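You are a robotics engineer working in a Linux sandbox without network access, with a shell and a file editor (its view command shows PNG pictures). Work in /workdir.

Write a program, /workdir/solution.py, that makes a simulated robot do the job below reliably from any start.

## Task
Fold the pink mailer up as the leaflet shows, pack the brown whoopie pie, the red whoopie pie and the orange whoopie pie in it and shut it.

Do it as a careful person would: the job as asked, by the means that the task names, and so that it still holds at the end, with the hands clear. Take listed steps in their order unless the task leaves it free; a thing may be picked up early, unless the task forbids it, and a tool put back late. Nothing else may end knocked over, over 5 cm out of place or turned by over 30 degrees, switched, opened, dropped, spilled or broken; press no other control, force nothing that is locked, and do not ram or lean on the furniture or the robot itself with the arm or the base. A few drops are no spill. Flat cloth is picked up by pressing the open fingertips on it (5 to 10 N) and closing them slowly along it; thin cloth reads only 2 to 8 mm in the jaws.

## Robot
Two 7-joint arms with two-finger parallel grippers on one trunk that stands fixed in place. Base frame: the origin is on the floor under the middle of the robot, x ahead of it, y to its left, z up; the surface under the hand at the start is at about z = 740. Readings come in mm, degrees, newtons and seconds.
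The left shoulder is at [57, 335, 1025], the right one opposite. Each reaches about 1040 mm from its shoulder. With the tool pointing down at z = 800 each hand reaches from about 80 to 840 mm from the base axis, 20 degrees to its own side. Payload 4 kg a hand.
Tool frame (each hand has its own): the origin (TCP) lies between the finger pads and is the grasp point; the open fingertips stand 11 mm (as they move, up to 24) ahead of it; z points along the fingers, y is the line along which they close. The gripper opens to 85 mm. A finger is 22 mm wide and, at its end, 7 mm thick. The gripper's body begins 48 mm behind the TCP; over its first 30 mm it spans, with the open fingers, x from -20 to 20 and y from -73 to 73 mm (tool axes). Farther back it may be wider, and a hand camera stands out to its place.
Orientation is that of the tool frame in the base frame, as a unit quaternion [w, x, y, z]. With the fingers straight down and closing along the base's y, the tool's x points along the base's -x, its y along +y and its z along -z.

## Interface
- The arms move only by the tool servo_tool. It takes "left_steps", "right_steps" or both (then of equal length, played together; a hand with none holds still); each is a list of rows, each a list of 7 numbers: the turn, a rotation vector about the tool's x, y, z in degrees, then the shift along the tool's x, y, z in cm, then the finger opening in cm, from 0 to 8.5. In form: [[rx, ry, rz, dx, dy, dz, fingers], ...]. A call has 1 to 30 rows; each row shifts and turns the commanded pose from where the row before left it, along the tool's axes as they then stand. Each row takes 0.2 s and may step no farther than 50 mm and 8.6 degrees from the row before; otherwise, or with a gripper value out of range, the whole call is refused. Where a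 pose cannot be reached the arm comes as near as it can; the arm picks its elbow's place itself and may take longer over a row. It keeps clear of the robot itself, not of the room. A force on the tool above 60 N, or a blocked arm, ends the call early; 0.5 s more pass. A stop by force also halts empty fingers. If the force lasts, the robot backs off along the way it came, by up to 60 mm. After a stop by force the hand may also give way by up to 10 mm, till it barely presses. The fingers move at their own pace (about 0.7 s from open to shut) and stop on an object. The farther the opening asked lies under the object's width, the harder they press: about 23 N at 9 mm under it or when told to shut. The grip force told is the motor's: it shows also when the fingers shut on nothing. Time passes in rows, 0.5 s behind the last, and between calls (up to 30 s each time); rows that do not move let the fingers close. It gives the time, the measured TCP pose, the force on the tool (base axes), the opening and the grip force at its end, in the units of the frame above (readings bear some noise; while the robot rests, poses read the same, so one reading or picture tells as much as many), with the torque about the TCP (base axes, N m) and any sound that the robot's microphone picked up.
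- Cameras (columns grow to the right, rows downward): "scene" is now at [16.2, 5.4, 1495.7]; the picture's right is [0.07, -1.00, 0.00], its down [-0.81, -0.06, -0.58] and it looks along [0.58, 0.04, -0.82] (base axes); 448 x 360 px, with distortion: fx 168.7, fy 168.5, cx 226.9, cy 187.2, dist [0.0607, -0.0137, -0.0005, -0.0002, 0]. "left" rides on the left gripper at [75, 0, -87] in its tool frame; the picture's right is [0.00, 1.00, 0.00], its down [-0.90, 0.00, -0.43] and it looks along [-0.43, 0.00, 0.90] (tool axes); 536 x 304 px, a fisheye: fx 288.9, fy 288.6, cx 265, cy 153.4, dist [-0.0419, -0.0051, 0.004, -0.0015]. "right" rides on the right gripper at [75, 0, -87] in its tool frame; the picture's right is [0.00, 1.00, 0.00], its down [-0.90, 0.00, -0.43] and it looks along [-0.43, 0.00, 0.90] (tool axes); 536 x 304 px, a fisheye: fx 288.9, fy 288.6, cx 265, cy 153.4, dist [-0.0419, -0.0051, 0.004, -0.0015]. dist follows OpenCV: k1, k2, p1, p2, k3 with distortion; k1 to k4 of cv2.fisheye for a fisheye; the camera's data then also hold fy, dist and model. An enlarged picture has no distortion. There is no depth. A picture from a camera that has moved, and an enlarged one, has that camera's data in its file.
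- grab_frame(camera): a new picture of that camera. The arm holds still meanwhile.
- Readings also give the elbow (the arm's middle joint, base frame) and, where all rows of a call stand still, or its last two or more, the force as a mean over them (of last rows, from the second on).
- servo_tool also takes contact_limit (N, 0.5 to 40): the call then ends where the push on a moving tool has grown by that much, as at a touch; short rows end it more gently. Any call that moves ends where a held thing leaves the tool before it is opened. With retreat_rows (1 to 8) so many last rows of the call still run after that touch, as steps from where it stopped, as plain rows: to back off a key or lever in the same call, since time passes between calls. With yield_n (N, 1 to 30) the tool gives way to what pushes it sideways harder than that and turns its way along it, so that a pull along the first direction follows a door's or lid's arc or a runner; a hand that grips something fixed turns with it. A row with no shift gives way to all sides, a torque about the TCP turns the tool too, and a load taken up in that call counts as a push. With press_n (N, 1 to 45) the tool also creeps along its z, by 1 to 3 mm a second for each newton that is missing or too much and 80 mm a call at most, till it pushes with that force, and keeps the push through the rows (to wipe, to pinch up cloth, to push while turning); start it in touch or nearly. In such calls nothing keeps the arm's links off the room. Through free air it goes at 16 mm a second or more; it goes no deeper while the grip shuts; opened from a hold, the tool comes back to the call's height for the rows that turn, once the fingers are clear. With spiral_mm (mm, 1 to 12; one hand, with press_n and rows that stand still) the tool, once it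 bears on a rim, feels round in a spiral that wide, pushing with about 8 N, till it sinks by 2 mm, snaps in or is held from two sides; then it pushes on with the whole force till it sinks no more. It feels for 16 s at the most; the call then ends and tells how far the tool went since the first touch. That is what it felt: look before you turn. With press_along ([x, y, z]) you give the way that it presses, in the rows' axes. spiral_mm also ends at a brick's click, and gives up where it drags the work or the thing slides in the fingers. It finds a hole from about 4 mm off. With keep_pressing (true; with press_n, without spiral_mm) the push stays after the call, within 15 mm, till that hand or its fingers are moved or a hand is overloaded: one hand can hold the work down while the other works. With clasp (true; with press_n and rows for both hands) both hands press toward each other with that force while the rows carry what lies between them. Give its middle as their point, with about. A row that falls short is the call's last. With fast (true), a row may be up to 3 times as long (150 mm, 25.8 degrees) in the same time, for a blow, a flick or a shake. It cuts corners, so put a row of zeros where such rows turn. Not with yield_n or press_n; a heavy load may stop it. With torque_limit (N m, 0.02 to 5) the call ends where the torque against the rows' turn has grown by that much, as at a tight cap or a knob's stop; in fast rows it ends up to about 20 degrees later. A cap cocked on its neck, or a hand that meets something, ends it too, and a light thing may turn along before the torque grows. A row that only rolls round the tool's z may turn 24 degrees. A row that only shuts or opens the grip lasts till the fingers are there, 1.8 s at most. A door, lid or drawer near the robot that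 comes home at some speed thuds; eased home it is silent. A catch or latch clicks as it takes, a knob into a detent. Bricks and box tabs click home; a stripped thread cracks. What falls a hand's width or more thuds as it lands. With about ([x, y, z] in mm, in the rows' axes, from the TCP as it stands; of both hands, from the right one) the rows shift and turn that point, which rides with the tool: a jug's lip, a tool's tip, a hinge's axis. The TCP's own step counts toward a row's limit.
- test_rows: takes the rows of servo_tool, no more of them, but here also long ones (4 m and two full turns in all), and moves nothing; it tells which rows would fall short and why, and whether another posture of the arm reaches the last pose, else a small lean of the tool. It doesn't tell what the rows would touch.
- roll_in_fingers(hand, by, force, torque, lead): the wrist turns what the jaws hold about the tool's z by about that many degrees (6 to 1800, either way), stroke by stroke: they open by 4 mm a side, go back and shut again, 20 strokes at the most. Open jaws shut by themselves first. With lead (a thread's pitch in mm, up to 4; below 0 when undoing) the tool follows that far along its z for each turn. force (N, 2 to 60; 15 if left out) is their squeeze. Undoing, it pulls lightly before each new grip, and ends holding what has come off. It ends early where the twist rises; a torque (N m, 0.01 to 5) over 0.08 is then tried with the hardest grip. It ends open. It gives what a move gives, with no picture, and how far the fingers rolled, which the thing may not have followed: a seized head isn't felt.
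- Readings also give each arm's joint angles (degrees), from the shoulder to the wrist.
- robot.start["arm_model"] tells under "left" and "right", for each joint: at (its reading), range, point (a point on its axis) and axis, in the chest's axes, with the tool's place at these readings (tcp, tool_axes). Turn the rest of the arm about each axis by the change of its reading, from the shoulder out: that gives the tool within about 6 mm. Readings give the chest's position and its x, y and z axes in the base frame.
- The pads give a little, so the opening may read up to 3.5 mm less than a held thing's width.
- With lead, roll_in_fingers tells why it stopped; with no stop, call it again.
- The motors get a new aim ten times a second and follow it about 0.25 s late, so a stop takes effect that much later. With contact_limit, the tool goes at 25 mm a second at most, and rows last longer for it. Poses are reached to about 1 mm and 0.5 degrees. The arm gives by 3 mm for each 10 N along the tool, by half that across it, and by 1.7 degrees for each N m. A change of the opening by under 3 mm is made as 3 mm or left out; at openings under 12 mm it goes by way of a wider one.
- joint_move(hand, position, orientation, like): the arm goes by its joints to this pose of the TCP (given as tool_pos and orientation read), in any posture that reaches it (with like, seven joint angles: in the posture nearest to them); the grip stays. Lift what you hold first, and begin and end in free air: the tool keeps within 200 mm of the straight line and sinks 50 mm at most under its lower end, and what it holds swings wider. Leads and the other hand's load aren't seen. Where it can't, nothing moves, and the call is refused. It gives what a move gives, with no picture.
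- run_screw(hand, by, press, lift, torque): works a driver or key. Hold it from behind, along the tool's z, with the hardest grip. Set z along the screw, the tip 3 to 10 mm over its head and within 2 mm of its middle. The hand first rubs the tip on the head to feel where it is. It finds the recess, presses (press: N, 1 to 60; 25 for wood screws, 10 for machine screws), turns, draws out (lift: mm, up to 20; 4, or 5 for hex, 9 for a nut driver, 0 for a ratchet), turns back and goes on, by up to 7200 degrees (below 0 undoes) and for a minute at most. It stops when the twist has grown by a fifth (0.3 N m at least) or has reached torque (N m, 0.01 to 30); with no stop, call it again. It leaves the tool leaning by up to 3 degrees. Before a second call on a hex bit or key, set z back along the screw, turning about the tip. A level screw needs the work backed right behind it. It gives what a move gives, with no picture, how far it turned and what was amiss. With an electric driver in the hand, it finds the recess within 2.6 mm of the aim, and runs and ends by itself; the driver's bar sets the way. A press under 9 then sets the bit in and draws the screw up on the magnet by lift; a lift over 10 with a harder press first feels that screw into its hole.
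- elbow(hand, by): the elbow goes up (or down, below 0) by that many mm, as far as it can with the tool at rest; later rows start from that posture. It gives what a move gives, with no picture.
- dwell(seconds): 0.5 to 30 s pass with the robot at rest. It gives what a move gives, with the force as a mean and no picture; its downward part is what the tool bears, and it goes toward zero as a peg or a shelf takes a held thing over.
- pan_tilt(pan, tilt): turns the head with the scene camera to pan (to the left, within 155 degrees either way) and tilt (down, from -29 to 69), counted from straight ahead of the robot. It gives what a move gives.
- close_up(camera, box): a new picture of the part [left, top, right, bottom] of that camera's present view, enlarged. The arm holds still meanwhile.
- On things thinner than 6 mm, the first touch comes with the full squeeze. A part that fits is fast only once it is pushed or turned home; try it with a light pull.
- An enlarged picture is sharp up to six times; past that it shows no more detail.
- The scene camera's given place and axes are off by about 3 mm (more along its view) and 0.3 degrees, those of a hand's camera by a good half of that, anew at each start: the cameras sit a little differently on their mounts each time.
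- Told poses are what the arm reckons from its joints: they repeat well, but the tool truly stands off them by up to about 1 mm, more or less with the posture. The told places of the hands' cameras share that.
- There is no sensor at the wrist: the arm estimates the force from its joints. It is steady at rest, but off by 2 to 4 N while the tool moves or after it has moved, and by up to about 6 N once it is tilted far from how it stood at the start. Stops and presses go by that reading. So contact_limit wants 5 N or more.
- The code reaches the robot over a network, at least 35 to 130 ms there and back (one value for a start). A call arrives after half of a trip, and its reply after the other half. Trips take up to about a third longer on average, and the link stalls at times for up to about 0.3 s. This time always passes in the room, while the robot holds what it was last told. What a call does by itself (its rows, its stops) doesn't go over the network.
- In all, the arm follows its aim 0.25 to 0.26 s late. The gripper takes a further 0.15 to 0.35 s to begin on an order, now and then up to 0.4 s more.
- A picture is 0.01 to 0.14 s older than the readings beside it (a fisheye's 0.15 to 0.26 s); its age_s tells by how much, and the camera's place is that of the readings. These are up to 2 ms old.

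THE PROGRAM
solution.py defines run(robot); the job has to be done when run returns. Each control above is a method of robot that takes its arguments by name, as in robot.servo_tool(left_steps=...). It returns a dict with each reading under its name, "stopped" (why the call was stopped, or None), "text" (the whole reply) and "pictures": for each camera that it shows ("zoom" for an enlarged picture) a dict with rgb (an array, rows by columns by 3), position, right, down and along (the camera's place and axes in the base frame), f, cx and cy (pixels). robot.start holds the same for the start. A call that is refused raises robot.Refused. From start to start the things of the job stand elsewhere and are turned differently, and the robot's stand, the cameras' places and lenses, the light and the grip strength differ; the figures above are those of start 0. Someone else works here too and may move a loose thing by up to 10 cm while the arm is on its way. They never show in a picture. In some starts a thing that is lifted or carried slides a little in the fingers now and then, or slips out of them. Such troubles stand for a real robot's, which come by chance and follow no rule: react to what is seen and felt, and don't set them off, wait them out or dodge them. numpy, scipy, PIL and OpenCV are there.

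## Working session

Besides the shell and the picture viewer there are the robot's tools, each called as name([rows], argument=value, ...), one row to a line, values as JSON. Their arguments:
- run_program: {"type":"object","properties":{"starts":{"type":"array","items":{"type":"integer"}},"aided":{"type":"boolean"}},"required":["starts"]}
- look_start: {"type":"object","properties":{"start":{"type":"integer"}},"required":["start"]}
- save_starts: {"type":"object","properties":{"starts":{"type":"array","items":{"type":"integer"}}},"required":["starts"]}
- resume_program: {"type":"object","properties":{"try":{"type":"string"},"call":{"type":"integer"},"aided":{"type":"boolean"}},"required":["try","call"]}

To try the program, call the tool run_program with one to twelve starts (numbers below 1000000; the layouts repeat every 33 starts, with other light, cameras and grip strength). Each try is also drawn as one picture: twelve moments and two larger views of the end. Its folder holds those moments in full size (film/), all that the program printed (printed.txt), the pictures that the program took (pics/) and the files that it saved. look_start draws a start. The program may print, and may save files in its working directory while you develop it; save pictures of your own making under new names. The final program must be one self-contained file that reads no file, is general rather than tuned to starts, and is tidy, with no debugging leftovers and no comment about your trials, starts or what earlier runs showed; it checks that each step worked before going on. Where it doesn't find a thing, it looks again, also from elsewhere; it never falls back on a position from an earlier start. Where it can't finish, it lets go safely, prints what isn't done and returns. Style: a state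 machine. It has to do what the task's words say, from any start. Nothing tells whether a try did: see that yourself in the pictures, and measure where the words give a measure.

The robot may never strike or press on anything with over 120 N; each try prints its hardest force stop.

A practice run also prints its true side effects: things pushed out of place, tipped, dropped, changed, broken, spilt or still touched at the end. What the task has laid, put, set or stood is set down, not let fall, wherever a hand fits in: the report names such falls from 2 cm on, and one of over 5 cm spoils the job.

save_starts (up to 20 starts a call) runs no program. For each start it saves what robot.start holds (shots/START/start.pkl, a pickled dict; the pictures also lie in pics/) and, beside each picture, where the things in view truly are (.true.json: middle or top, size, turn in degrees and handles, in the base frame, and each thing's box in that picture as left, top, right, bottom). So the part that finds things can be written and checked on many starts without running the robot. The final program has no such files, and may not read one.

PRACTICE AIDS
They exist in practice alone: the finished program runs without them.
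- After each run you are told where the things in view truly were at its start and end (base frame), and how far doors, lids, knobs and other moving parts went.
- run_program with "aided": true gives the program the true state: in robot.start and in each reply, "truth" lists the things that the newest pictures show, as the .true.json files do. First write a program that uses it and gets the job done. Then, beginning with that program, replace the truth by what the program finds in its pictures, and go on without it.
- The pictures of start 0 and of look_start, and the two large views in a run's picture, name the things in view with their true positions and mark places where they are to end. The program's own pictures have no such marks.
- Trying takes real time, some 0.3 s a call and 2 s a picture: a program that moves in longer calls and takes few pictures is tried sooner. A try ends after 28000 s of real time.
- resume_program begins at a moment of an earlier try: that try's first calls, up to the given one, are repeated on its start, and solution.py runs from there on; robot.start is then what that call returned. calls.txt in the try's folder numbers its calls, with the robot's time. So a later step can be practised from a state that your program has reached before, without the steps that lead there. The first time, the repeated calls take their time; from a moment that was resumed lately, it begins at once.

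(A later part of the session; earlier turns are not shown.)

```bash
cd /workdir && cat src/g_work.py
```

```text
# ---------------------------------------------------------------------------------------------------
# The motions on the mailer
#
# A crease springs back by about two fifths, so each one is folded well past its angle and held there.
# ---------------------------------------------------------------------------------------------------

WALL_Y = 51.5
RIM = 59.5
LID_LENGTH = 99.3
LID_HINGE = vec(0, 51, 59.7)
NOTCH = vec(147.5, 53, 0)  # the corner between an ear and a side wall
CAGES = [{LEFT: vec(x, y, 0), RIGHT: vec(-x, -y, 0)} for x in (-1, 1) for y in (-1, 1)]
REAR_NOTCHES = {LEFT: vec(-1, 1, 0), RIGHT: vec(1, 1, 0)}


def parking_pose(hand):
    return vec(350, -SIDE[hand] * 420, TABLE_HEIGHT + 260, 0, 0, SIDE[hand] * 90, 0)


def slope(elevation):
    """Along a panel that points to the front and up by this angle, and its normal into the box."""
    return vec(0, -cos(elevation), sin(elevation)), vec(0, -sin(elevation), -cos(elevation))


class Work:
    """The hands' ways in the mailer's frame. A spin of 0 has the hand's camera toward the mailer's
    front, 90 toward the other hand and 180 toward the lid."""

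    def __init__(self, robot):
        self.arms = Arms(robot)
        self.mailer = None
        self.table = None

    def pose(self, hand, point, lean=(0, 0), spin=0, opening=0):
        heading = usable_heading(hand, self.mailer.yaw - 90 - SIDE[hand] * spin)
        return vec(*self.mailer.world(point), *self.mailer.axes[:2, :2] @ lean, heading, opening)

    def aimed(self, hand, point, back, camera_side, opening=0):
        axes = self.mailer.axes
        return pose_of(hand, self.mailer.world(point), axes @ back, axes @ camera_side, opening)

    def finger_depth(self, hand, normal, lean, spin):
        """How far the shut fingers stand out from the middle of their tips along a direction."""
        axes = tool_frame(self.pose(hand, (0, 0, 0), lean, spin))[1]
        x, y, z = axes.T @ self.mailer.axes @ normal
        return max(11 * abs(x) + 6.5 * abs(y), 7.5 * abs(x) + 13 * abs(y) - 5 * z)

    def pushing(self, hand, point, normal, lean, spin):
        """The pose in which the shut fingers push along normal on the card whose middle plane holds point."""
        depth = HALF_CARD + self.finger_depth(hand, normal, lean, spin)
        return self.pose(hand, point - depth * normal, lean, spin)

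    def tip(self, hand):
        return self.mailer.local(self.arms.tip(hand))

    def lifted(self, hand, height, opening=None):
        return raised(self.arms.aim[hand], height, opening)

    def hold(self, hand, point, lean, spin, force, hover):
        """Hold the mailer on the table by pressing on a point of it."""
        def above(height):
            return self.pose(hand, vec(*point) + height * EZ, lean, spin)

        self.arms.travel({hand: [above(hover)]})
        self.arms.move({hand: [above(13)]})
        if self.arms.touch(hand, above(-8)) is None:
            raise Trouble("the mailer is not under the holding hand")
        self.arms.press_down(hand, force)

    def park(self, *hands):
        """Take hands up and out of the head camera's sight."""
        self.rise(*hands)
        self.arms.travel({hand: [parking_pose(hand)] for hand in hands})

    def rise(self, *hands, height=150):
        self.arms.travel({hand: [self.lifted(hand, max(0, height - self.tip(hand)[2]))] for hand in hands})

    def hover_over(self, hand, point, sense):
        """Hold the hand's camera over a point of the base frame, from the one side or the other."""
        away = point - self.arms.shoulder[hand]
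        heading = np.degrees(np.arctan2(away[1], away[0])) + 90 * sense
        self.arms.travel({hand: [vec(*point + (60 * cos(heading), 60 * sin(heading), 170), 0, 0, heading, 0)]})

    # Sliding the flat blank. A grip tells in which notch each hand's finger stands: opposite notches cage
    # the blank, and the two rear ones draw it squarely toward the robot.

    def cage(self, places, grip, gap, height=None):
        """The fingers' ways for the blank's places; without a height they feel along the table."""
        middle, ways = places[len(places) // 2], {}
        for hand, signs in grip.items():
            away = middle.world(signs * NOTCH) - self.arms.shoulder[hand]
            bearing = np.degrees(np.arctan2(away[1], away[0]))
            quarters = round(wrap(bearing - middle.yaw) / 90)
            heading = bearing + wrap(middle.yaw + 90 * quarters - bearing)
            point = signs * (NOTCH + ((6.5, 11, 0) if quarters % 2 else (11, 6.5, 0)) + gap)
            tips = np.array([place.world(point) for place in places])
            margin = self.table.margin(tips)
            level = np.where(np.diff(margin, append=margin[-1]) > 0.2, np.interp(margin, (-4, 4), (0.8, -1)), -1)
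            level -= np.interp(margin, (-38, -22), (12, 0))  # card droops beyond the table's edge
            tips[:, 2] += level if height is None else height
            poses = [self.arms.within_reach(hand, vec(*tip, 0, 0, heading + place.yaw - middle.yaw, 0))
                     for tip, place in zip(tips, places)]
            ways[hand] = [raised(pose, np.abs(tool_frame(pose)[1][2, :2]) @ (11, 6.5)) for pose in poses]
        return ways

    def choose_grip(self, route):
        """The cage that serves best, and the part of the route for which it serves."""
        def part(grip):
            crossed = [unit(place.axes @ (grip[LEFT] * NOTCH))[1] < cos(75) for place in route] + [True]
            return route[:crossed.index(True)]

        def worth(grip):
            places = part(grip)
            if len(places) < 2:
                return -np.inf
            poses = np.array(list(self.cage(places, grip, 0, 0).values()))
            room = self.table.room(route[0].world([1.15 * signs * NOTCH for signs in grip.values()])).min()
            overhang = (self.table.margin(poses[..., :3]) < 0).sum()
            return len(places) - 0.3 * overhang - 0.4 * np.abs(poses[..., 3:5]).max() - 4 * max(0, 22 - room)

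        best = max(CAGES, key=worth)
        return best, part(best)

    def over_notches(self, places, grip):
        self.rise(*HANDS, height=110)
        self.arms.travel({hand: way[:1] for hand, way in self.cage(places, grip, 12, 110).items()})

    def slide_blank(self, places, grip):
        def at(index, gap, height=None):
            return {hand: [way[index]] for hand, way in self.cage(places, grip, gap, height).items()}

        self.arms.move(at(0, 12, 22))
        if self.arms.move(at(0, 12, 5), step=4, contact_limit=7):
            raise Trouble("something lies in a notch of the blank")
        self.arms.move(at(0, 12, 1), step=4)
        self.arms.move(at(0, 5), step=3)
        self.arms.move(self.cage(places, grip, 0.7), step=10, turn=4)
        self.arms.move(at(-1, 7, 2), step=4)
        self.arms.travel(at(-1, 12, 110))

    # Front and back wall; sense is -1 for the front and 1 for the back.

    def on_wall(self, hand, sense, x, angle, lean, spin):
        normal = vec(0, -sense * sin(angle), cos(angle))
        point = vec(x, sense * (WALL_Y + 47 * cos(angle)), HALF_CARD + 47 * sin(angle))
        return self.pushing(hand, point, normal, lean, spin)

    def crease_wall(self, hand, sense, x, lean, spin, last_lean, goal):
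        """Push the upright wall over to the goal, making up for the arm's give, and let it come back."""
        self.arms.move({hand: [self.on_wall(hand, sense, x, a, lean, spin) for a in np.linspace(100, goal, 6)]},
                       step=10)
        depth = HALF_CARD + self.finger_depth(hand, vec(0, -sense * sin(goal), cos(goal)), lean, spin)
        asked = goal
        for _ in range(6):
            _, y, z = self.tip(hand) * (1, sense, 1) - (0, WALL_Y, HALF_CARD)
            reached = np.degrees(np.arctan2(z, y) + np.arcsin(depth / np.hypot(y, z)))
            if reached > goal - 1 or np.linalg.norm(self.arms.force(hand)) > 36:
                break
            asked += min(6, 1.4 * (goal - reached))
            self.arms.move({hand: [self.on_wall(hand, sense, x, asked, lean, spin)]}, step=3)
        self.arms.wait(8)
        way = zip(np.linspace(goal, 65, 6), np.linspace(lean, last_lean, 6))
        self.arms.move({hand: [self.on_wall(hand, sense, x, a, leaning, spin) for a, leaning in way]}, step=15)

    FRONT_LEAN = (-20, -52)
    SIDEWAYS = (78, 0)

    def get_under_lid(self, rock):
        """Rock the blank over the table's edge, so that the right fingers can slip under its far end."""
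        def left(height):
            return self.pose(LEFT, (-30, -95, height), self.FRONT_LEAN, 90)

        def right(*point):
            return self.pose(RIGHT, point, self.SIDEWAYS, 180)

        self.arms.travel({LEFT: [left(70)], RIGHT: [right(150, 230, 110)]})
        self.arms.move({LEFT: [left(14)], RIGHT: [right(115, 222, 48)]})
        if rock:
            self.arms.move({LEFT: [left(-12)]}, step=3)
        self.arms.move({RIGHT: [right(64, 222, 48)]}, step=15)
        self.arms.move({LEFT: [left(15)]}, step=4)
        self.hold(LEFT, (0, -18, 3), self.FRONT_LEAN, 90, force=30, hover=37)

    def fold_back_wall(self, goal):
        def behind(angle, radius, x, lean):
            point = (x, WALL_Y + radius * cos(angle) + 12 * sin(angle), 1.5 + radius * sin(angle) - 12 * cos(angle))
            return self.pose(RIGHT, point, lean, 180)

        way = ((25, 177, 64, self.SIDEWAYS), (40, 177, 64, self.SIDEWAYS), (55, 177, 64, (70, 5)),
               (70, 170, 60, (60, 10)), (85, 165, 55, (50, 20)), (92, 120, 35, (30, 25)))
        self.arms.move({RIGHT: [behind(*at) for at in way] + [self.on_wall(RIGHT, 1, 0, 90, (0, 28), 180)]}, step=15)
        self.crease_wall(RIGHT, 1, 0, (0, 20), 180, (15, 35), goal)
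        self.arms.travel({LEFT: [self.lifted(LEFT, 40)], RIGHT: [self.pose(RIGHT, (0, 105, 45), (15, 35), 180)]})
        self.arms.travel({LEFT: [self.pose(LEFT, (-60, -130, 90), (-18, -34))],
                          RIGHT: [self.pose(RIGHT, (200, 110, 120), (30, 10), 180),
                                  self.pose(RIGHT, (200, 15, 120), (45, -5))]})

    def fold_front_wall(self, goal):
        """Lift the wall from below, where it overhangs the table."""
        low, high = vec(-18, -34), vec(-18, -18)
        self.arms.move({LEFT: [self.pose(LEFT, (45, y, z), low) for y, z in ((-145, 30), (-122, -20), (-109, -20))]})
        way = [self.on_wall(LEFT, -1, 45, a, low + (high - low) * max(0, a / 45 - 1), 0) for a in range(0, 91, 10)]
        self.arms.move({LEFT: way}, step=6)
        self.crease_wall(LEFT, -1, 45, high, 0, high, goal)
        self.arms.travel({LEFT: [self.pose(LEFT, (45, -110, 45), high)], RIGHT: [self.lifted(RIGHT, 90)]})
        self.arms.travel({LEFT: [self.pose(LEFT, (-60, -130, 100), high)],
                          RIGHT: [self.pose(RIGHT, (220, 0, 130), (30, 0))]})

    def push_back(self, distance):
        """Push the mailer away from the robot with open fingers on its front wall."""
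        def at(y, z):
            return self.pose(LEFT, (0, y, z), (0, 0), 0, 85)

        self.arms.travel({LEFT: [at(-95, 80)]})
        self.arms.move({LEFT: [at(-82, 17)]})
        self.arms.move({LEFT: [at(distance - 66, 17)]}, step=8)
        away = self.pose(LEFT, (-130, distance - 100, 130), (-30, -15))
        self.arms.travel({LEFT: [at(distance - 92, 17), at(distance - 100, 80), away]})

    def push_left(self, distance):
        """Push the box to the left with open fingers on its right wall."""
        def at(x, z):
            return self.pose(RIGHT, (x, 8, z), (12, 0), 90, 60)

        self.arms.travel({RIGHT: [at(140, 90)]})
        self.arms.move({RIGHT: [at(130, 22)]})
        self.arms.move({RIGHT: [at(116 - distance, 22)]}, step=8)
        self.arms.travel({RIGHT: [at(140 - distance, 22), self.pose(RIGHT, (220 - distance, 0, 130), (30, 0), 90)]})

    # Ears and side walls: the hand of that side works while the other one holds the floor down.

    def beside(self, hand):
        return self.pose(hand, (SIDE[hand] * 210, 0, 125), (SIDE[hand] * 45, 0), 90)

    def brace(self, hand):
        side = SIDE[hand]
        self.arms.travel({hand: [self.lifted(hand, max(0, 115 - self.tip(hand)[2]))],
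                          OTHER[hand]: [self.lifted(OTHER[hand], max(0, 115 - self.tip(OTHER[hand])[2]))]})
        self.arms.travel({OTHER[hand]: [self.beside(OTHER[hand])]})
        self.hold(hand, (side * 28, 7, 3), (side * 11, -11), -40, force=25, hover=110)

    def fold_ear(self, hand, sense, goal):
        side = SIDE[hand]
        lean = (side * 50, -8 if sense > 0 else 0)

        def free(x, y, z):
            return self.pose(hand, (side * x, sense * y, z), lean, 90)

        def on_ear(angle):
            radius = np.interp(angle, (100, 140), (32, 39))
            point = vec(side * (100 + radius * cos(angle)), sense * (WALL_Y - radius * sin(angle)), 17)
            return self.pushing(hand, point, vec(-side * sin(angle), -sense * cos(angle), 0), lean, 90)

        self.arms.travel({hand: [free(205, 100, 70), free(180, 125, 35), free(135, 122, 17)]})
        angles = (*range(-15, 121, 15), goal - 20, goal - 10, goal)
        self.arms.move({hand: [free(128, 95, 17)] + [on_ear(a) for a in angles]}, step=8)
        self.arms.wait(6)
        self.arms.move({hand: [on_ear(a) for a in (120, 95, 70)] + [free(150, 20, 25), free(190, 20, 70)]}, step=15)

    SIDE_LENGTH = 121.4  # from the floor's crease to the free edge of the inner wall

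    def on_side(self, hand, angle, radius, lean=0, lower=0.0):
        side = SIDE[hand]
        point = (side * (103.3 + radius * cos(angle) + 1.5 * sin(angle) + 11 * cos(lean)),
                 np.interp(angle, (20, 50), (28, 0)), radius * sin(angle) - 11 * sin(lean) - lower)
        return self.pose(hand, point, (side * lean, 0), 90)

    def pick_up_side(self, hand, preload):
        """Raise the flat side by rubbing a finger up its free edge, then slide the finger under it."""
        length = self.SIDE_LENGTH
        self.arms.travel({hand: [self.on_side(hand, 12, length + 14)]})
        table = self.arms.touch(hand, self.on_side(hand, 0, length + 14, lower=3))
        lower = 0.1 if table is None else float(np.clip(self.mailer.z - table[2], -1.5, 1.5)) + 0.1
        self.arms.travel({hand: [self.on_side(hand, 5, length + 12)]}, step=6)

        def at(angle, radius, lean=0):
            return self.on_side(hand, angle, radius, lean, lower)

        for first in (True, False):
            self.arms.move({hand: [at(3, length + 8)]})
            self.arms.move({hand: [at(0, length + 5)]}, step=3)
            self.arms.move({hand: [at(0, length - preload)]}, step=2)
            if first:  # a short stroke leaves the edge a little off the table
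                self.arms.move({hand: [at(7, length - preload), at(7, length + 12)]}, step=3)
        self.arms.move({hand: [at(4, 116), at(9, 116, 20), at(15, 114, 38), at(22, 106, 45)]}, step=3, turn=4)

    def stand_up_side(self, hand):
        """Stand the outer wall up and bend the inner wall in over the box, then let both spring back."""
        side = SIDE[hand]

        def over(angle):
            point = vec(side * (103.3 - 38 * sin(angle)), 0, RIM + 38 * cos(angle) + 4 * sin(angle))
            normal = vec(-side * cos(angle), 0, -sin(angle))
            return self.pushing(hand, point, normal, (side * np.interp(angle, (0, 60), (45, 25)), 0), 90)

        way = ((30, 95), (40, 85), (55, 66), (70, 52), (80, 48), (90, 48))
        self.arms.move({hand: [self.on_side(hand, angle, radius, 45) for angle, radius in way]}, step=6)
        self.arms.wait(5)
        self.arms.move({hand: [over(a) for a in (0, 15, 30, 45, 55, 65, 75, 85)]}, step=6)
        self.arms.wait(6)
        away = self.pose(hand, (side * 215, 0, 80), (side * 45, 0), 90)
        self.arms.move({hand: [over(a) for a in (70, 50, 30, 10)] + [away]}, step=15)

    def jaws_on_side(self, hand, x, z, lean, opening):
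        """The outer finger's pad is at (x, z), the other finger nearer the box's middle."""
        side = SIDE[hand]
        point = (side * (x - opening / 2 * cos(lean)), 3, z + opening / 2 * sin(lean))
        return self.pose(hand, point, (side * lean, -12 * (1 - lean / 50)), 0, opening)

    def roll_side(self, hand):
        """Take the side between open jaws and roll the inner wall down into the box."""
        def jaws(*way):
            return {hand: [self.jaws_on_side(hand, *at) for at in way]}

        self.arms.travel(jaws((225, 55, 50, 0), (225, 50, 50, 48)))
        self.arms.move(jaws((200, 36, 50, 48), (160, 38, 50, 48)), step=10)
        self.arms.move(jaws((130, 46, 50, 48), (104.8, 47, 50, 48)), step=5)
        self.arms.move(jaws((104.8, 46, 22, 45), (104.8, 46, 0, 42)), turn=4)
        self.arms.move(jaws((104.8, 33, 0, 39), (104.8, 22, 0, 33)), step=3)

    def lock_side(self, hand):
        """Pinch the double wall shut, then press its top till the tab goes into its slot."""
        def at(x, z, opening):
            return self.pose(hand, (SIDE[hand] * x, 3, z), (0, -12), 0, opening)

        self.arms.move({hand: [self.jaws_on_side(hand, 104.8, 20, 0, w) for w in (29, 25, 21, 17, 17)]})
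        self.arms.move({hand: [self.jaws_on_side(hand, 104.8, 20, 0, w) for w in (13, 13, 10, 10)] + [at(100, 20, 0)] * 4})
        self.arms.wait(2)
        self.arms.move({hand: [self.lifted(hand, 0, 22)] * 2})
        self.arms.travel({hand: [at(100, 85, 22), at(98, 85, 0), at(98, 85, 0)]})
        self.arms.move({hand: [at(98, 70, 0)]})
        self.arms.move({hand: [at(98, 57, 0)]}, step=3)
        self.arms.travel({hand: [at(98, 100, 0)]})

    # The pies are soft, so the left hand holds them lightly by their upper half.

    PIE_LEAN = (0, -12)
    PIE_GRIP = 48

    def at_pie(self, sticker, height, opening, shift=(0, 0)):
        """The pose with the fingertips this high above a pie's foot."""
        pose = vec(*sticker[:2] + shift, sticker[2] - PIE_HEIGHT + height, -12, 0, -180, opening)
        while self.arms.stretch(LEFT, pose) > LONGEST_ARM and pose[3] > -32:
            pose[3] -= 1
        return pose

    def in_box(self, x, y, z, opening):
        return self.pose(LEFT, (x, y, z), self.PIE_LEAN, 0, opening)

    def round_lid(self, start, end):
        """Corners of a way between the pies' side of the table and the box that keeps off the open lid."""
        def corner(pose):
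            x, y, z = self.mailer.local(pose[:3])
            return vec(*self.mailer.world((min(x, -245) if y > 0 else -190, y, z)), *pose[3:])

        return [corner(start), corner(end)]

    def grip_pie(self, sticker):
        self.arms.move({LEFT: [self.at_pie(sticker, 13, 70)]}, step=10)
        self.arms.move({LEFT: [self.at_pie(sticker, 13, self.PIE_GRIP)] * 6})

    def lift_pie(self, sticker):
        return not self.arms.move({LEFT: [self.at_pie(sticker, 28, self.PIE_GRIP)]}, step=6, carrying=True)

    def carry_pie(self, x, y):
        """Take the pie over the wall and down to the floor. Tells whether it is still in the fingers."""
        start, end = self.lifted(LEFT, 68 - self.tip(LEFT)[2]), self.in_box(x, y - 15, 84, self.PIE_GRIP)
        way = [start, *self.round_lid(start, self.in_box(0, -5, 84, self.PIE_GRIP)), end]
        return not (self.arms.move({LEFT: way + [self.in_box(x, y, 50, self.PIE_GRIP)]}, step=25, carrying=True)
                    or self.arms.move({LEFT: [self.in_box(x, y, 16, self.PIE_GRIP)]}, step=7, carrying=True))

    def release_pie(self):
        self.arms.move({LEFT: [self.lifted(LEFT, 0, 56)] * 4})
        x, y, _ = self.tip(LEFT)
        self.arms.move({LEFT: [self.in_box(x, y - 6, 50, 56)]}, step=12)
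        self.arms.travel({LEFT: [self.in_box(x, y - 18, 95, 56), self.in_box(0, -5, 95, 0)]})

    def shove_pie(self, place, goal):
        """Push a pie on the box's floor from its place to the goal with the shut fingers."""
        way = unit(vec(*goal, 0) - vec(*place, 0))
        reach = 26.5 + self.finger_depth(LEFT, way, self.PIE_LEAN, 0)

        def behind(point, gap, z):
            return self.in_box(*(point - (reach + gap) * way[:2]), z, 0)

        self.arms.move({LEFT: [behind(place, 5, 95), behind(place, 5, 45)]}, step=25)
        self.arms.move({LEFT: [behind(place, 5, 14), behind(goal, 0, 14), behind(goal, 5, 14)]}, step=7)
        self.arms.travel({LEFT: [behind(goal, 5, 60), self.in_box(0, -5, 95, 0)]})

    # The lid; its elevation is 0 when it is shut.

    def hold_rim(self, hand):
        side = SIDE[hand]
        self.hold(hand, (side * 56, -WALL_Y, RIM + 4), (side * 52, -3), 90, force=20, hover=40)

    def fold_wing(self, hand, elevation, pinch):
        """Sweep the wing round with one finger, then pinch it toward the lid."""
        side = SIDE[hand]
        along, inward = slope(elevation)
        back, camera_side = side * EX * sin(60) + along * cos(60), along * sin(60) - side * EX * cos(60)

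        def at(x, depth, opening):
            point = LID_HINGE + side * x * EX + 50 * along + (depth - 0.5 - opening / 2) * inward - 11 * camera_side
            return self.aimed(hand, point, back, camera_side, opening)

        def on_wing(angle):
            radius = np.interp(angle, (0, 60), (34, 42))
            return at(92 + radius * cos(angle) + 1.5 * sin(angle), radius * sin(angle) - 1.5 * cos(angle) - 6.5,
                      np.interp(angle, (50, 90), (0, 44)))

        self.arms.travel({hand: [raised(at(190, -35, 0), 30)]})
        self.arms.move({hand: [at(128, -30, 0)]}, step=20)
        self.arms.move({hand: [on_wing(a) for a in (0, 15, 30, 45)]}, step=6)
        self.arms.move({hand: [on_wing(a) for a in range(55, 91, 7)] + [at(76, 35, 40), at(56, 28, 32)]}, step=4)
        self.arms.move({hand: [at(56, w - 1.5, w) for w in (27, 22, pinch, pinch, pinch, pinch)]})
        self.arms.wait(7)
        self.arms.move({hand: [at(56, 30, 36), at(80, 35, 44), at(135, 35, 44)]}, step=8)
        self.arms.travel({hand: [raised(at(190, 20, 0), 30)]})

    def bend_flap(self, elevation, fold, goal):
        """Pinch the tuck flap and turn it about its crease."""
        def at(lid, flap, opening, reach=12):
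            along = slope(lid - flap)[0]
            point = LID_HINGE + 30 * EX + LID_LENGTH * slope(lid)[0] + reach * along
            return self.aimed(RIGHT, point, along, -EX, opening)

        start = max(fold, 23)
        self.arms.travel({RIGHT: [raised(self.arms.aim[RIGHT], 90), at(elevation, start, 70, 80)]})
        self.arms.move({RIGHT: [at(elevation, start, 70)]}, step=15)
        self.arms.move({RIGHT: [at(elevation, start, 0)] * 5})
        held = self.arms.opening(RIGHT)
        self.arms.move({RIGHT: [at(*state, 0) for state in np.linspace((elevation, start), (143, goal), 9)]}, turn=5)
        self.arms.wait(7)
        self.arms.move({RIGHT: [at(*state, 0) for state in np.linspace((143, goal), (111, 70), 5)]}, turn=5)
        self.arms.move({RIGHT: [at(111, 70, 40)] * 3})
        self.arms.travel({RIGHT: [at(111, 70, 40, 80)]}, step=15)
        return held

    def lower_lid(self, elevation):
        """Crease the lid's hinge by pushing the lid nearly shut, with the left fingers as a stop in front."""
        def on_lid(angle, gap=0):
            along, inward = slope(angle)
            point = LID_HINGE + np.interp(angle, (9, 45, 110), (64, 72, 84)) * along - gap * inward
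            return self.pushing(RIGHT, point, inward, (0, 0), 180)

        def stop(y, z):
            return self.pose(LEFT, (0, y, z), (-8, -42), 0, 85)

        self.arms.travel({RIGHT: [self.pose(RIGHT, (40, 110, 225), (0, 0), 180), raised(on_lid(elevation, 25), 50)],
                          LEFT: [self.lifted(LEFT, 30), stop(-115, 70)]})
        self.arms.move({RIGHT: [on_lid(elevation, 20)], LEFT: [stop(-78, 33)]})
        self.arms.move({LEFT: [stop(-61.5, 33)]}, step=4)
        self.arms.move({RIGHT: [on_lid(a) for a in np.linspace(elevation, 38, 6)]}, step=8)
        self.arms.travel({LEFT: [stop(-115, 35)]}, step=15)
        self.arms.move({RIGHT: [on_lid(a) for a in (22, 7)]}, step=6)
        self.arms.wait(7)
        self.arms.move({RIGHT: [on_lid(a) for a in (20, 35, 50, 58)]}, step=10)
        self.arms.travel({RIGHT: [self.lifted(RIGHT, 30), self.pose(RIGHT, (0, 110, 160), (0, 12), 180, 85)],
                          LEFT: [self.pose(LEFT, (-150, -130, 130), (-25, -20))]})

    def tuck_flap(self, elevation, fold, extra):
        """Draw the flap back and down behind the front wall, with the right fingers as a stop behind."""
        def on_flap(lid, flap, gap=0):
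            along, inward = slope(lid - flap)
            lean = np.interp(lid - flap, (-80, 0), (35, 12))
            point = LID_HINGE + LID_LENGTH * slope(lid)[0] + 26 * along - (HALF_CARD + gap) * inward
            return self.pose(LEFT, point - 11 * vec(0, cos(lean), sin(lean)), (0, -lean))

        def stop(y, z):
            return self.pose(RIGHT, (0, y, z), (0, 12), 180, 85)

        self.arms.travel({LEFT: [self.pose(LEFT, (0, -130, 175), (0, -20)), on_flap(elevation + 16, fold)],
                          RIGHT: [stop(100, 150)]})
        self.arms.move({RIGHT: [stop(76, 50)]})
        self.arms.move({RIGHT: [stop(63.5, 50)]}, step=4)
        way = ((elevation + 5, fold), (39, fold), (38, 80), (37, 98), (36, 106 + extra), (34, 116 + extra),
               (27, 116 + extra), (21, 112 + extra))
        self.arms.move({LEFT: [on_flap(*state) for state in way]}, step=4)
        self.arms.move({LEFT: [on_flap(21, 104, 3), on_flap(21, 104, 25)]}, step=4)
        self.arms.travel({LEFT: [self.pose(LEFT, (-150, -130, 130), (-25, -20))],
                          RIGHT: [stop(85, 50), stop(100, 130)]})

    def press_lid(self, elevation):
        def on_lid(angle, gap=0):
            along, inward = slope(angle)
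            return self.pushing(RIGHT, LID_HINGE + 80 * along - gap * inward, inward, (8, 0), 180)

        self.arms.travel({RIGHT: [self.lifted(RIGHT, 20, 0), on_lid(elevation + 8, 25)]})
        self.arms.move({RIGHT: [on_lid(a) for a in np.linspace(elevation + 5, -3.5, 4)]}, step=4)
        self.arms.wait(8)
        self.arms.travel({RIGHT: [self.lifted(RIGHT, 20)]}, step=4)
        self.arms.travel({RIGHT: [self.lifted(RIGHT, 60), self.pose(RIGHT, (220, 0, 150), (20, 0), 90)]})
```

```bash
cd /workdir && cat src/h_job.py dev/harness.py dev/resume.py dev/build.sh dev/none.py
```

```text
# ---------------------------------------------------------------------------------------------------
# The job
# ---------------------------------------------------------------------------------------------------

WORK_AREA = [(x, y, TABLE_HEIGHT) for x in (270, 1000) for y in (-560, 420)]
PLACE_DOUBTS = {"x": 8, "y": 8, "yaw": 3}
PIE_PLACES = {"brown": (-60, 19), "red": (60, 19), "orange": (0, -7)}


class Job(Work):
    def __init__(self, robot):
        super().__init__(robot)
        self.eyes = Eyes(robot)

    # Looking

    def match(self, views, guess, doubts):
        """The fitted mailer, and the share of its edges that the views bear out."""
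        mailer, _ = fit(views, guess, doubts)
        found, shown = agreement(views, mailer)
        return mailer, found / max(shown, 40)

    def expect(self, folds):
        self.mailer.folds.update(folds)

    def look(self, *creases):
        """Measure the mailer's place and folds anew, above all the named ones. Tells how far it has moved."""
        before = self.mailer
        doubts = {name: 10 if name in creases else 2 for name, angle in before.folds.items()
                  if name in creases or abs(angle) > 5} | PLACE_DOUBTS
        views = [self.eyes.on_mailer(before), *map(self.eyes.from_hand, HANDS)]
        mailer, share = self.match(views, before, doubts)
        if share < 0.4:
            views[0] = self.eyes.on_mailer(before, 150)
            other = self.match(views, search(views[0], before, 144, 66), doubts)
            mailer, share = max((mailer, share), other, key=lambda found: found[1])
        if share < 0.25:
            raise Trouble("the mailer is not to be seen")
        self.mailer = mailer
        return float(np.linalg.norm(mailer.world([NOTCH, -NOTCH]) - before.world([NOTCH, -NOTCH]), axis=1).max())

    def calibrate(self, hands):
        """Learn how the cameras sit on their mounts from views of the flat blank from opposite sides."""
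        views = [self.eyes.on_mailer(self.mailer)]
        for hand in hands:
            for sense in (SIDE[hand], -SIDE[hand]):
                self.hover_over(hand, self.mailer.world(BALANCE) - SIDE[hand] * 90 * EY, sense)
                views.append(self.eyes.from_hand(hand))
            self.park(hand)
        cameras = [self.eyes.cameras[name] for name in ("scene", *hands)]
        self.mailer, _ = fit(views, self.mailer, PLACE_DOUBTS, (12, 8, 5, 3, 2, 2), cameras=cameras)

    # The states

    def survey(self):
        for hand in HANDS:
            self.arms.change_posture(hand, parking_pose(hand))
        self.eyes.turn_head(-3, 54)
        view = self.eyes.from_head(WORK_AREA)
        rough = search(view, Mailer(560, -150, 0, TABLE_HEIGHT), 240, 180)
        self.mailer, share = self.match([view], rough, PLACE_DOUBTS)
        if share < 0.25:
            raise Trouble("the mailer is not to be seen")
        self.calibrate([RIGHT])
        self.table = Table(self.eyes.from_head(WORK_AREA), self.mailer)

    def lay_at_edge(self):
        goal = self.table.folding_place(self.mailer)
        for _ in range(10):
            x, y, _ = goal.local(self.mailer.origin)
            askew = abs(wrap(self.mailer.yaw - goal.yaw))
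            if abs(x) < 12 and abs(y) < 5 and askew < 2.5:
                return
            if abs(x) < 12 + y and y > 3 * askew - 4 and askew < 10:
                steps = np.linspace(self.mailer.origin, goal.origin, int(np.hypot(x, y) / 6) + 2)
                turns = np.linspace(wrap(self.mailer.yaw - goal.yaw), 0, len(steps))
                grip, places = REAR_NOTCHES, [goal.moved(*at[:2], goal.yaw + t) for at, t in zip(steps, turns)]
            else:
                staging = goal.moved(*goal.world((0, 35, 0))[:2], goal.yaw)
                grip, places = self.choose_grip(self.table.route(self.mailer, staging))
            self.over_notches(places, grip)
            if self.look() < 5:
                self.slide_blank(places, grip)
                self.mailer = places[-1]
                self.look()
        raise Trouble("the blank does not come to the table's edge")

    def calibrate_all(self):
        self.park(*HANDS)
        self.calibrate(HANDS)

    def raise_back_wall(self):
        self.look()
        self.get_under_lid(True)
        self.expect({"back": 16})
        self.look("back", "lid")
        self.fold_back_wall(156)
        self.expect({"back": 92, "lid": -20, "left back ear": -38, "right back ear": -38})
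        self.look("back", "lid", "left back ear", "right back ear")

    def raise_front_wall(self):
        self.hold(RIGHT, (80, 22, 3), (45, -5), 0, force=30, hover=67)
        self.look()
        self.fold_front_wall(156)
        self.expect({"front": 93, "left front ear": -38, "right front ear": -38})
        self.look("front", "left front ear", "right front ear")

    def move_to_bench(self):
        distance = self.table.bench_inset() - (self.mailer.origin @ self.table.front[0] - self.table.front[1])
        self.push_back(distance)
        self.mailer = self.mailer.moved(*self.mailer.world((0, distance, 0))[:2], self.mailer.yaw)
        self.look()

    def fold_ears(self):
        for hand in (RIGHT, LEFT):
            self.brace(OTHER[hand])
            self.look()
            for sense, ear in ((-1, hand + " front ear"), (1, hand + " back ear")):
                self.fold_ear(hand, sense, 155)
                self.expect({ear: 86})
                self.look(ear)

    def close_side(self, hand):
        outer, top, inner = (f"{hand} {part}" for part in ("outer", "top", "inner"))
        self.pick_up_side(hand, 5)
        self.expect({outer: 24})
        self.look(outer, top, inner)
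        self.stand_up_side(hand)
        self.expect({outer: 49, top: 25, inner: 25})
        self.look(outer, top, inner)
        self.roll_side(hand)
        self.lock_side(hand)
        self.expect({outer: 90, top: 90, inner: 90, hand + " front ear": 90, hand + " back ear": 90})
        self.look(outer, top, inner)

    def close_left_side(self):
        self.close_side(LEFT)

    def close_right_side(self):
        self.brace(LEFT)
        self.look()
        self.close_side(RIGHT)

    def bring_near(self):
        self.rise(*HANDS)
        self.park(LEFT)
        self.look()
        room = [d for d in range(20, int(BENCH_Y - self.mailer.y), 5)
                if not self.table.crowding(self.mailer, (-215 - d, -100), (-70, 200))]
        if room:
            self.push_left(max(room))
            self.mailer = self.mailer.moved(*self.mailer.world((-max(room), 0, 0))[:2], self.mailer.yaw)
        self.park(RIGHT)
        self.look()

    def spot_pie(self, colour):
        for x, y, span in ((690, 190, 280), (640, -60, 400)):
            centre = vec(x, y, self.mailer.z + BOARD_HEIGHT + PIE_HEIGHT)
            view = self.eyes.from_head([centre + (dx, dy, 0) for dx in (-span, span) for dy in (-span, span)])
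            sticker = find_pies(view, centre, span, 1.5).get(colour)
            if sticker is not None:
                return sticker
        raise Trouble(f"the {colour} pie is not to be seen")

    def home_in_on_pie(self, colour, sticker):
        """Bring the open left hand just over the pie, and measure where its sticker is."""
        for _ in range(4):
            views, points = [], []
            for height, shift in ((120, (-15, -60)), (52, (0, 0))):
                self.arms.travel({LEFT: [self.at_pie(sticker, height, 70, shift)]})
                views.append(self.eyes.from_hand(LEFT))
                sticker = find_pies(views[-1], sticker, 130).get(colour)
                if sticker is None:
                    raise Trouble(f"the {colour} pie is not to be seen")
                points.append(sticker)
            point, miss = crossing(views, points)
            if miss < 2 and -4 < point[2] - self.mailer.z - PIE_HEIGHT < BOARD_HEIGHT + 6:
                return point
        raise Trouble(f"the {colour} pie does not keep its place")

    def pack_pie(self, colour):
        x, y = PIE_PLACES[colour]
        sticker = self.spot_pie(colour)
        hover = self.at_pie(sticker, 120, 70, (-15, -60))
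        if self.tip(LEFT)[0] > -150:
            self.arms.travel({LEFT: self.round_lid(self.arms.aim[LEFT], hover)})
        sticker = self.home_in_on_pie(colour, sticker)
        self.grip_pie(sticker)
        if not (self.lift_pie(sticker) and self.carry_pie(np.clip(x, -28, 28), y)):
            raise Trouble(f"the {colour} pie slipped from the fingers")
        self.release_pie()
        if x:
            self.shove_pie(self.packed_pies()[colour], vec(x, y))
        self.packed_pies()
        self.look()

    def packed_pies(self):
        """Where the pies lie in the box, as the left hand sees them from above it."""
        pies = find_pies(self.eyes.from_hand(LEFT), self.mailer.world((0, 0, 3 + PIE_HEIGHT)), 100)
        places = {colour: self.mailer.local(sticker)[:2] for colour, sticker in pies.items()}
        return {colour: place for colour, place in places.items() if (np.abs(place) < (80, 36)).all()}

    def pack(self):
        for colour in PIE_PLACES:
            self.pack_pie(colour)

    def elevation(self):
        return 180 - self.mailer.folds["back"] - self.mailer.folds["lid"]

    def fold_wings(self):
        for hand in HANDS:
            self.rise(*HANDS, height=100)
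            self.arms.travel({hand: [self.beside(hand)], OTHER[hand]: [self.beside(OTHER[hand])]})
            self.hold_rim(OTHER[hand])
            self.look("lid")
            self.fold_wing(hand, self.elevation(), 18)
            self.expect({hand + " wing": 93})
            self.look(hand + " wing", "lid")

    def crease_flap(self):
        self.bend_flap(self.elevation(), 0, 118)
        self.expect({"flap": 62})
        self.look("flap", "lid")

    def crease_lid(self):
        self.lower_lid(self.elevation())
        self.expect({"lid": 46})
        self.look("flap", "lid")

    def tuck_in(self):
        self.tuck_flap(self.elevation(), self.mailer.folds["flap"], 0)
        self.expect({"lid": 71, "flap": 100})
        self.look("flap", "lid")

    def press_shut(self):
        self.press_lid(self.elevation())
        self.expect({"lid": 90, "flap": 90})
        self.park(*HANDS)
        self.look("lid")

    STATES = ("survey", "lay_at_edge", "calibrate_all", "raise_back_wall", "raise_front_wall", "move_to_bench",
              "fold_ears", "close_left_side", "close_right_side", "bring_near", "pack", "fold_wings", "crease_flap",
              "crease_lid", "tuck_in", "press_shut")


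# ---- dev harness ----
import builtins, traceback, pickle, json
np.set_printoptions(precision=1,suppress=True,linewidth=200)
_log=open('log.txt','w')
def log(*a):
    _log.write(' '.join(str(x) for x in a)+'\n'); _log.flush()
def print(*a): log('PRINT',*a); builtins.print(*a)
TN={'front wall':'front','back wall':'back','lid':'lid','tuck flap':'flap'}
for _h in HANDS: TN.update({_h+' outer wall':_h+' outer',_h+' wall top':_h+' top',_h+' inner wall':_h+' inner',_h+' front ear':_h+' front ear',_h+' back ear':_h+' back ear',_h+' lid wing':_h+' wing'})
def short(n): return ''.join(w[0] for w in n.split()).capitalize() if ' ' in n else n
class Spy:
    def __init__(s,robot):
        s.r=robot; s.start=robot.start; s.Refused=robot.Refused; s.n=0; s.T={}; s.seen=[]; s.t=0; s.take(robot.start)
    def take(s,r):
        s.t=r.get('t',s.t)
        if r.get('pictures'):
            s.seen=[]
            for t in r.get('truth') or []:
                k=t['name'].replace('pink mailer','').strip() or 'box'; k=TN.get(k,k); s.T[k]=t; s.seen.append(k)
        return r
    def __getattr__(s,name):
        def call(**k):
            r=s.take(getattr(s.r,name)(**k)); s.n+=1
            extra=[l for l in r.get('text','').split('\n') if l.startswith(('heard','stopped')) or 'reach' in l]
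            if extra and not ('contact_limit' in k and r['stopped']): log('   call',s.n,name,extra)
            return r
        return call
    def truth(s):
        if 'box' not in s.T: return None
        t=s.T['box']; ys=[]
        for k in ('front','back','left outer','right outer'):
            if k in s.seen:
                a=s.T[k]['axis']; ys.append((np.degrees(np.arctan2(a[1],a[0]))-t['yaw']+45)%90-45)
        return Mailer(*t['centre'][:2],t['yaw']+(np.clip(np.mean(ys),-.5,.5) if ys else 0),740,{k:s.T[k]['now'] if k in s.T else 0 for k in PATTERN.names[1:]})
def save_state(r,J,name):
    o=J.eyes.overview
    d=dict(name=name,n=r.n,mailer=J.mailer and vars(J.mailer),cams={k:(c.grey,c.error) for k,c in J.eyes.cameras.items()},over=o and {k:v for k,v in o.picture.items() if k!='rgb'},
        table=J.table and {**vars(J.table),'distances':J.table.distances.astype(np.float16)},aim=J.arms.aim,shoulder=J.arms.shoulder,extra={k:v for k,v in vars(J).items() if k not in('arms','eyes','mailer','table') and not callable(v)})
    pickle.dump(d,open('state_%03d_%s.pkl'%(r.n,name),'wb'))
def load_state(r,blob):
    import base64,zlib
    d=pickle.loads(zlib.decompress(base64.b64decode(blob))); r.n=d['n']
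    if 'left_tool_pos' not in r.start: r.start=r.dwell(seconds=0.5)
    r.start={**r.start,'arm_model':{h:{'point':np.zeros((2,3))} for h in HANDS},'pictures':{h:{'rgb':np.zeros((20,20,3),np.uint8)} for h in HANDS}}
    J=Job(r); J.arms.shoulder=d['shoulder']; J.arms.aim=d['aim']; J.mailer=Mailer(**d['mailer']); vars(J).update(d['extra'])
    for k,(g,e) in d['cams'].items(): J.eyes.cameras[k].grey=g; J.eyes.cameras[k].error=e
    J.eyes.overview=View({**d['over'],'rgb':np.zeros((360,448,3),np.uint8)},Camera('scene'))
    J.table=Table.__new__(Table); vars(J.table).update(d['table']); J.table.distances=J.table.distances.astype(np.float32)
    return J,d['name']
def traced(r,J):
    views=[]; seen=set()
    for nm in ('from_hand','from_head'):
        def mk(f):
            def g(*a): v=f(*a); views.append(v); seen.update(r.seen); return v
            return g
        setattr(J.eyes,nm,mk(getattr(J.eyes,nm)))
    def mk(name):
        f=getattr(J,name)
        def g(*a,**k):
            before=J.mailer and J.mailer.changed({}); views.clear(); seen.clear(); out=None
            try: out=f(*a,**k)
            finally:
                if name in ('look','calibrate'):
                    t=r.truth(); m=J.mailer
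                    if t: fs=' '.join('%s %.0f/%s'%(short(k),v,'%.0f'%t.folds[k] if k in seen else '?') for k,v in m.folds.items() if k in a or (k in seen and abs(v-t.folds[k])>4))
                    else: fs=' '.join('%s %.0f'%(short(k),v) for k,v in m.folds.items() if k in a)
                    log('  ',r.n,'t%.0f'%r.t,name,'%.0f %.0f %.1f'%(m.x,m.y,m.yaw),'mv %.0f'%(out or 0),'err %.1f %.1f %.1f'%(m.x-t.x,m.y-t.y,wrap(m.yaw-t.yaw)) if t else '',fs)
                    pickle.dump(dict(views=[(v.camera.name,v.picture,v.camera.grey,v.camera.error) for v in views],before=vars(before),after=vars(m),truth=t and vars(t),seen=set(seen),args=a),open('look_%03d.pkl'%r.n,'wb'))
                elif name in('home_in_on_pie','spot_pie') and out is not None and a[0]+' whoopie pie' in r.T: log('  ',r.n,name,a[0],out,'err',out-r.T[a[0]+' whoopie pie']['centre']-vec(0,0,16.5))
                elif name=='packed_pies': log('  ',r.n,name,out,'truth',[J.mailer.local(t['centre']) for k,t in r.T.items() if k.endswith('whoopie pie')])
                else: log('  ',r.n,'t%.0f'%r.t,name,[x if isinstance(x,str) else round(float(x)) for x in a if isinstance(x,(str,int,float))],'' if out is None else out)
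            return out
        setattr(J,name,g)
    for n in TRACE:
        if hasattr(J,n): mk(n)
TRACE=['look','calibrate','slide_blank','home_in_on_pie','packed_pies','bend_flap','push_left']
BLOB=None; LAST=None
def run(robot):
    r=Spy(robot)
    J,first=load_state(r,BLOB) if BLOB else (Job(r),Job.STATES[0])
    traced(r,J)
    for name in Job.STATES[Job.STATES.index(first):]:
        log(r.n,'t%.0f'%r.t,'==',name); save_state(r,J,name)
        try: getattr(J,name)()
        except Exception: log(traceback.format_exc()[-700:]); break
        if name==LAST: break
# resume.py TRYDIRPREFIX STATE [LAST] [extra.py] -> builds solution.py for resume; prints try and call
import sys,glob,base64,zlib,subprocess
d=glob.glob('/workdir/runs/'+sys.argv[1]+'*')[0]; f=sorted(glob.glob(d+'/state_*'+sys.argv[2]+'*.pkl'))[0]
open('/tmp/blob.py','w').write('BLOB=%r\nLAST=%r\n'%(base64.b64encode(zlib.compress(open(f,'rb').read())).decode(),sys.argv[3] if len(sys.argv)>3 else None))
subprocess.run(['/workdir/dev/build.sh','/tmp/blob.py',*sys.argv[4:]]); print(d.split('/')[-1],f.split('/')[-1])
#!/bin/bash
# build.sh        -> final solution.py ; build.sh exp.py -> final code + harness + experiment
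cd /workdir
if [ -z "$1" ]; then cat src/[a-z]_*.py > solution.py; else cat src/[a-z]_*.py dev/harness.py "$@" > solution.py; fi
python3 -m py_compile solution.py && wc -l solution.py
```

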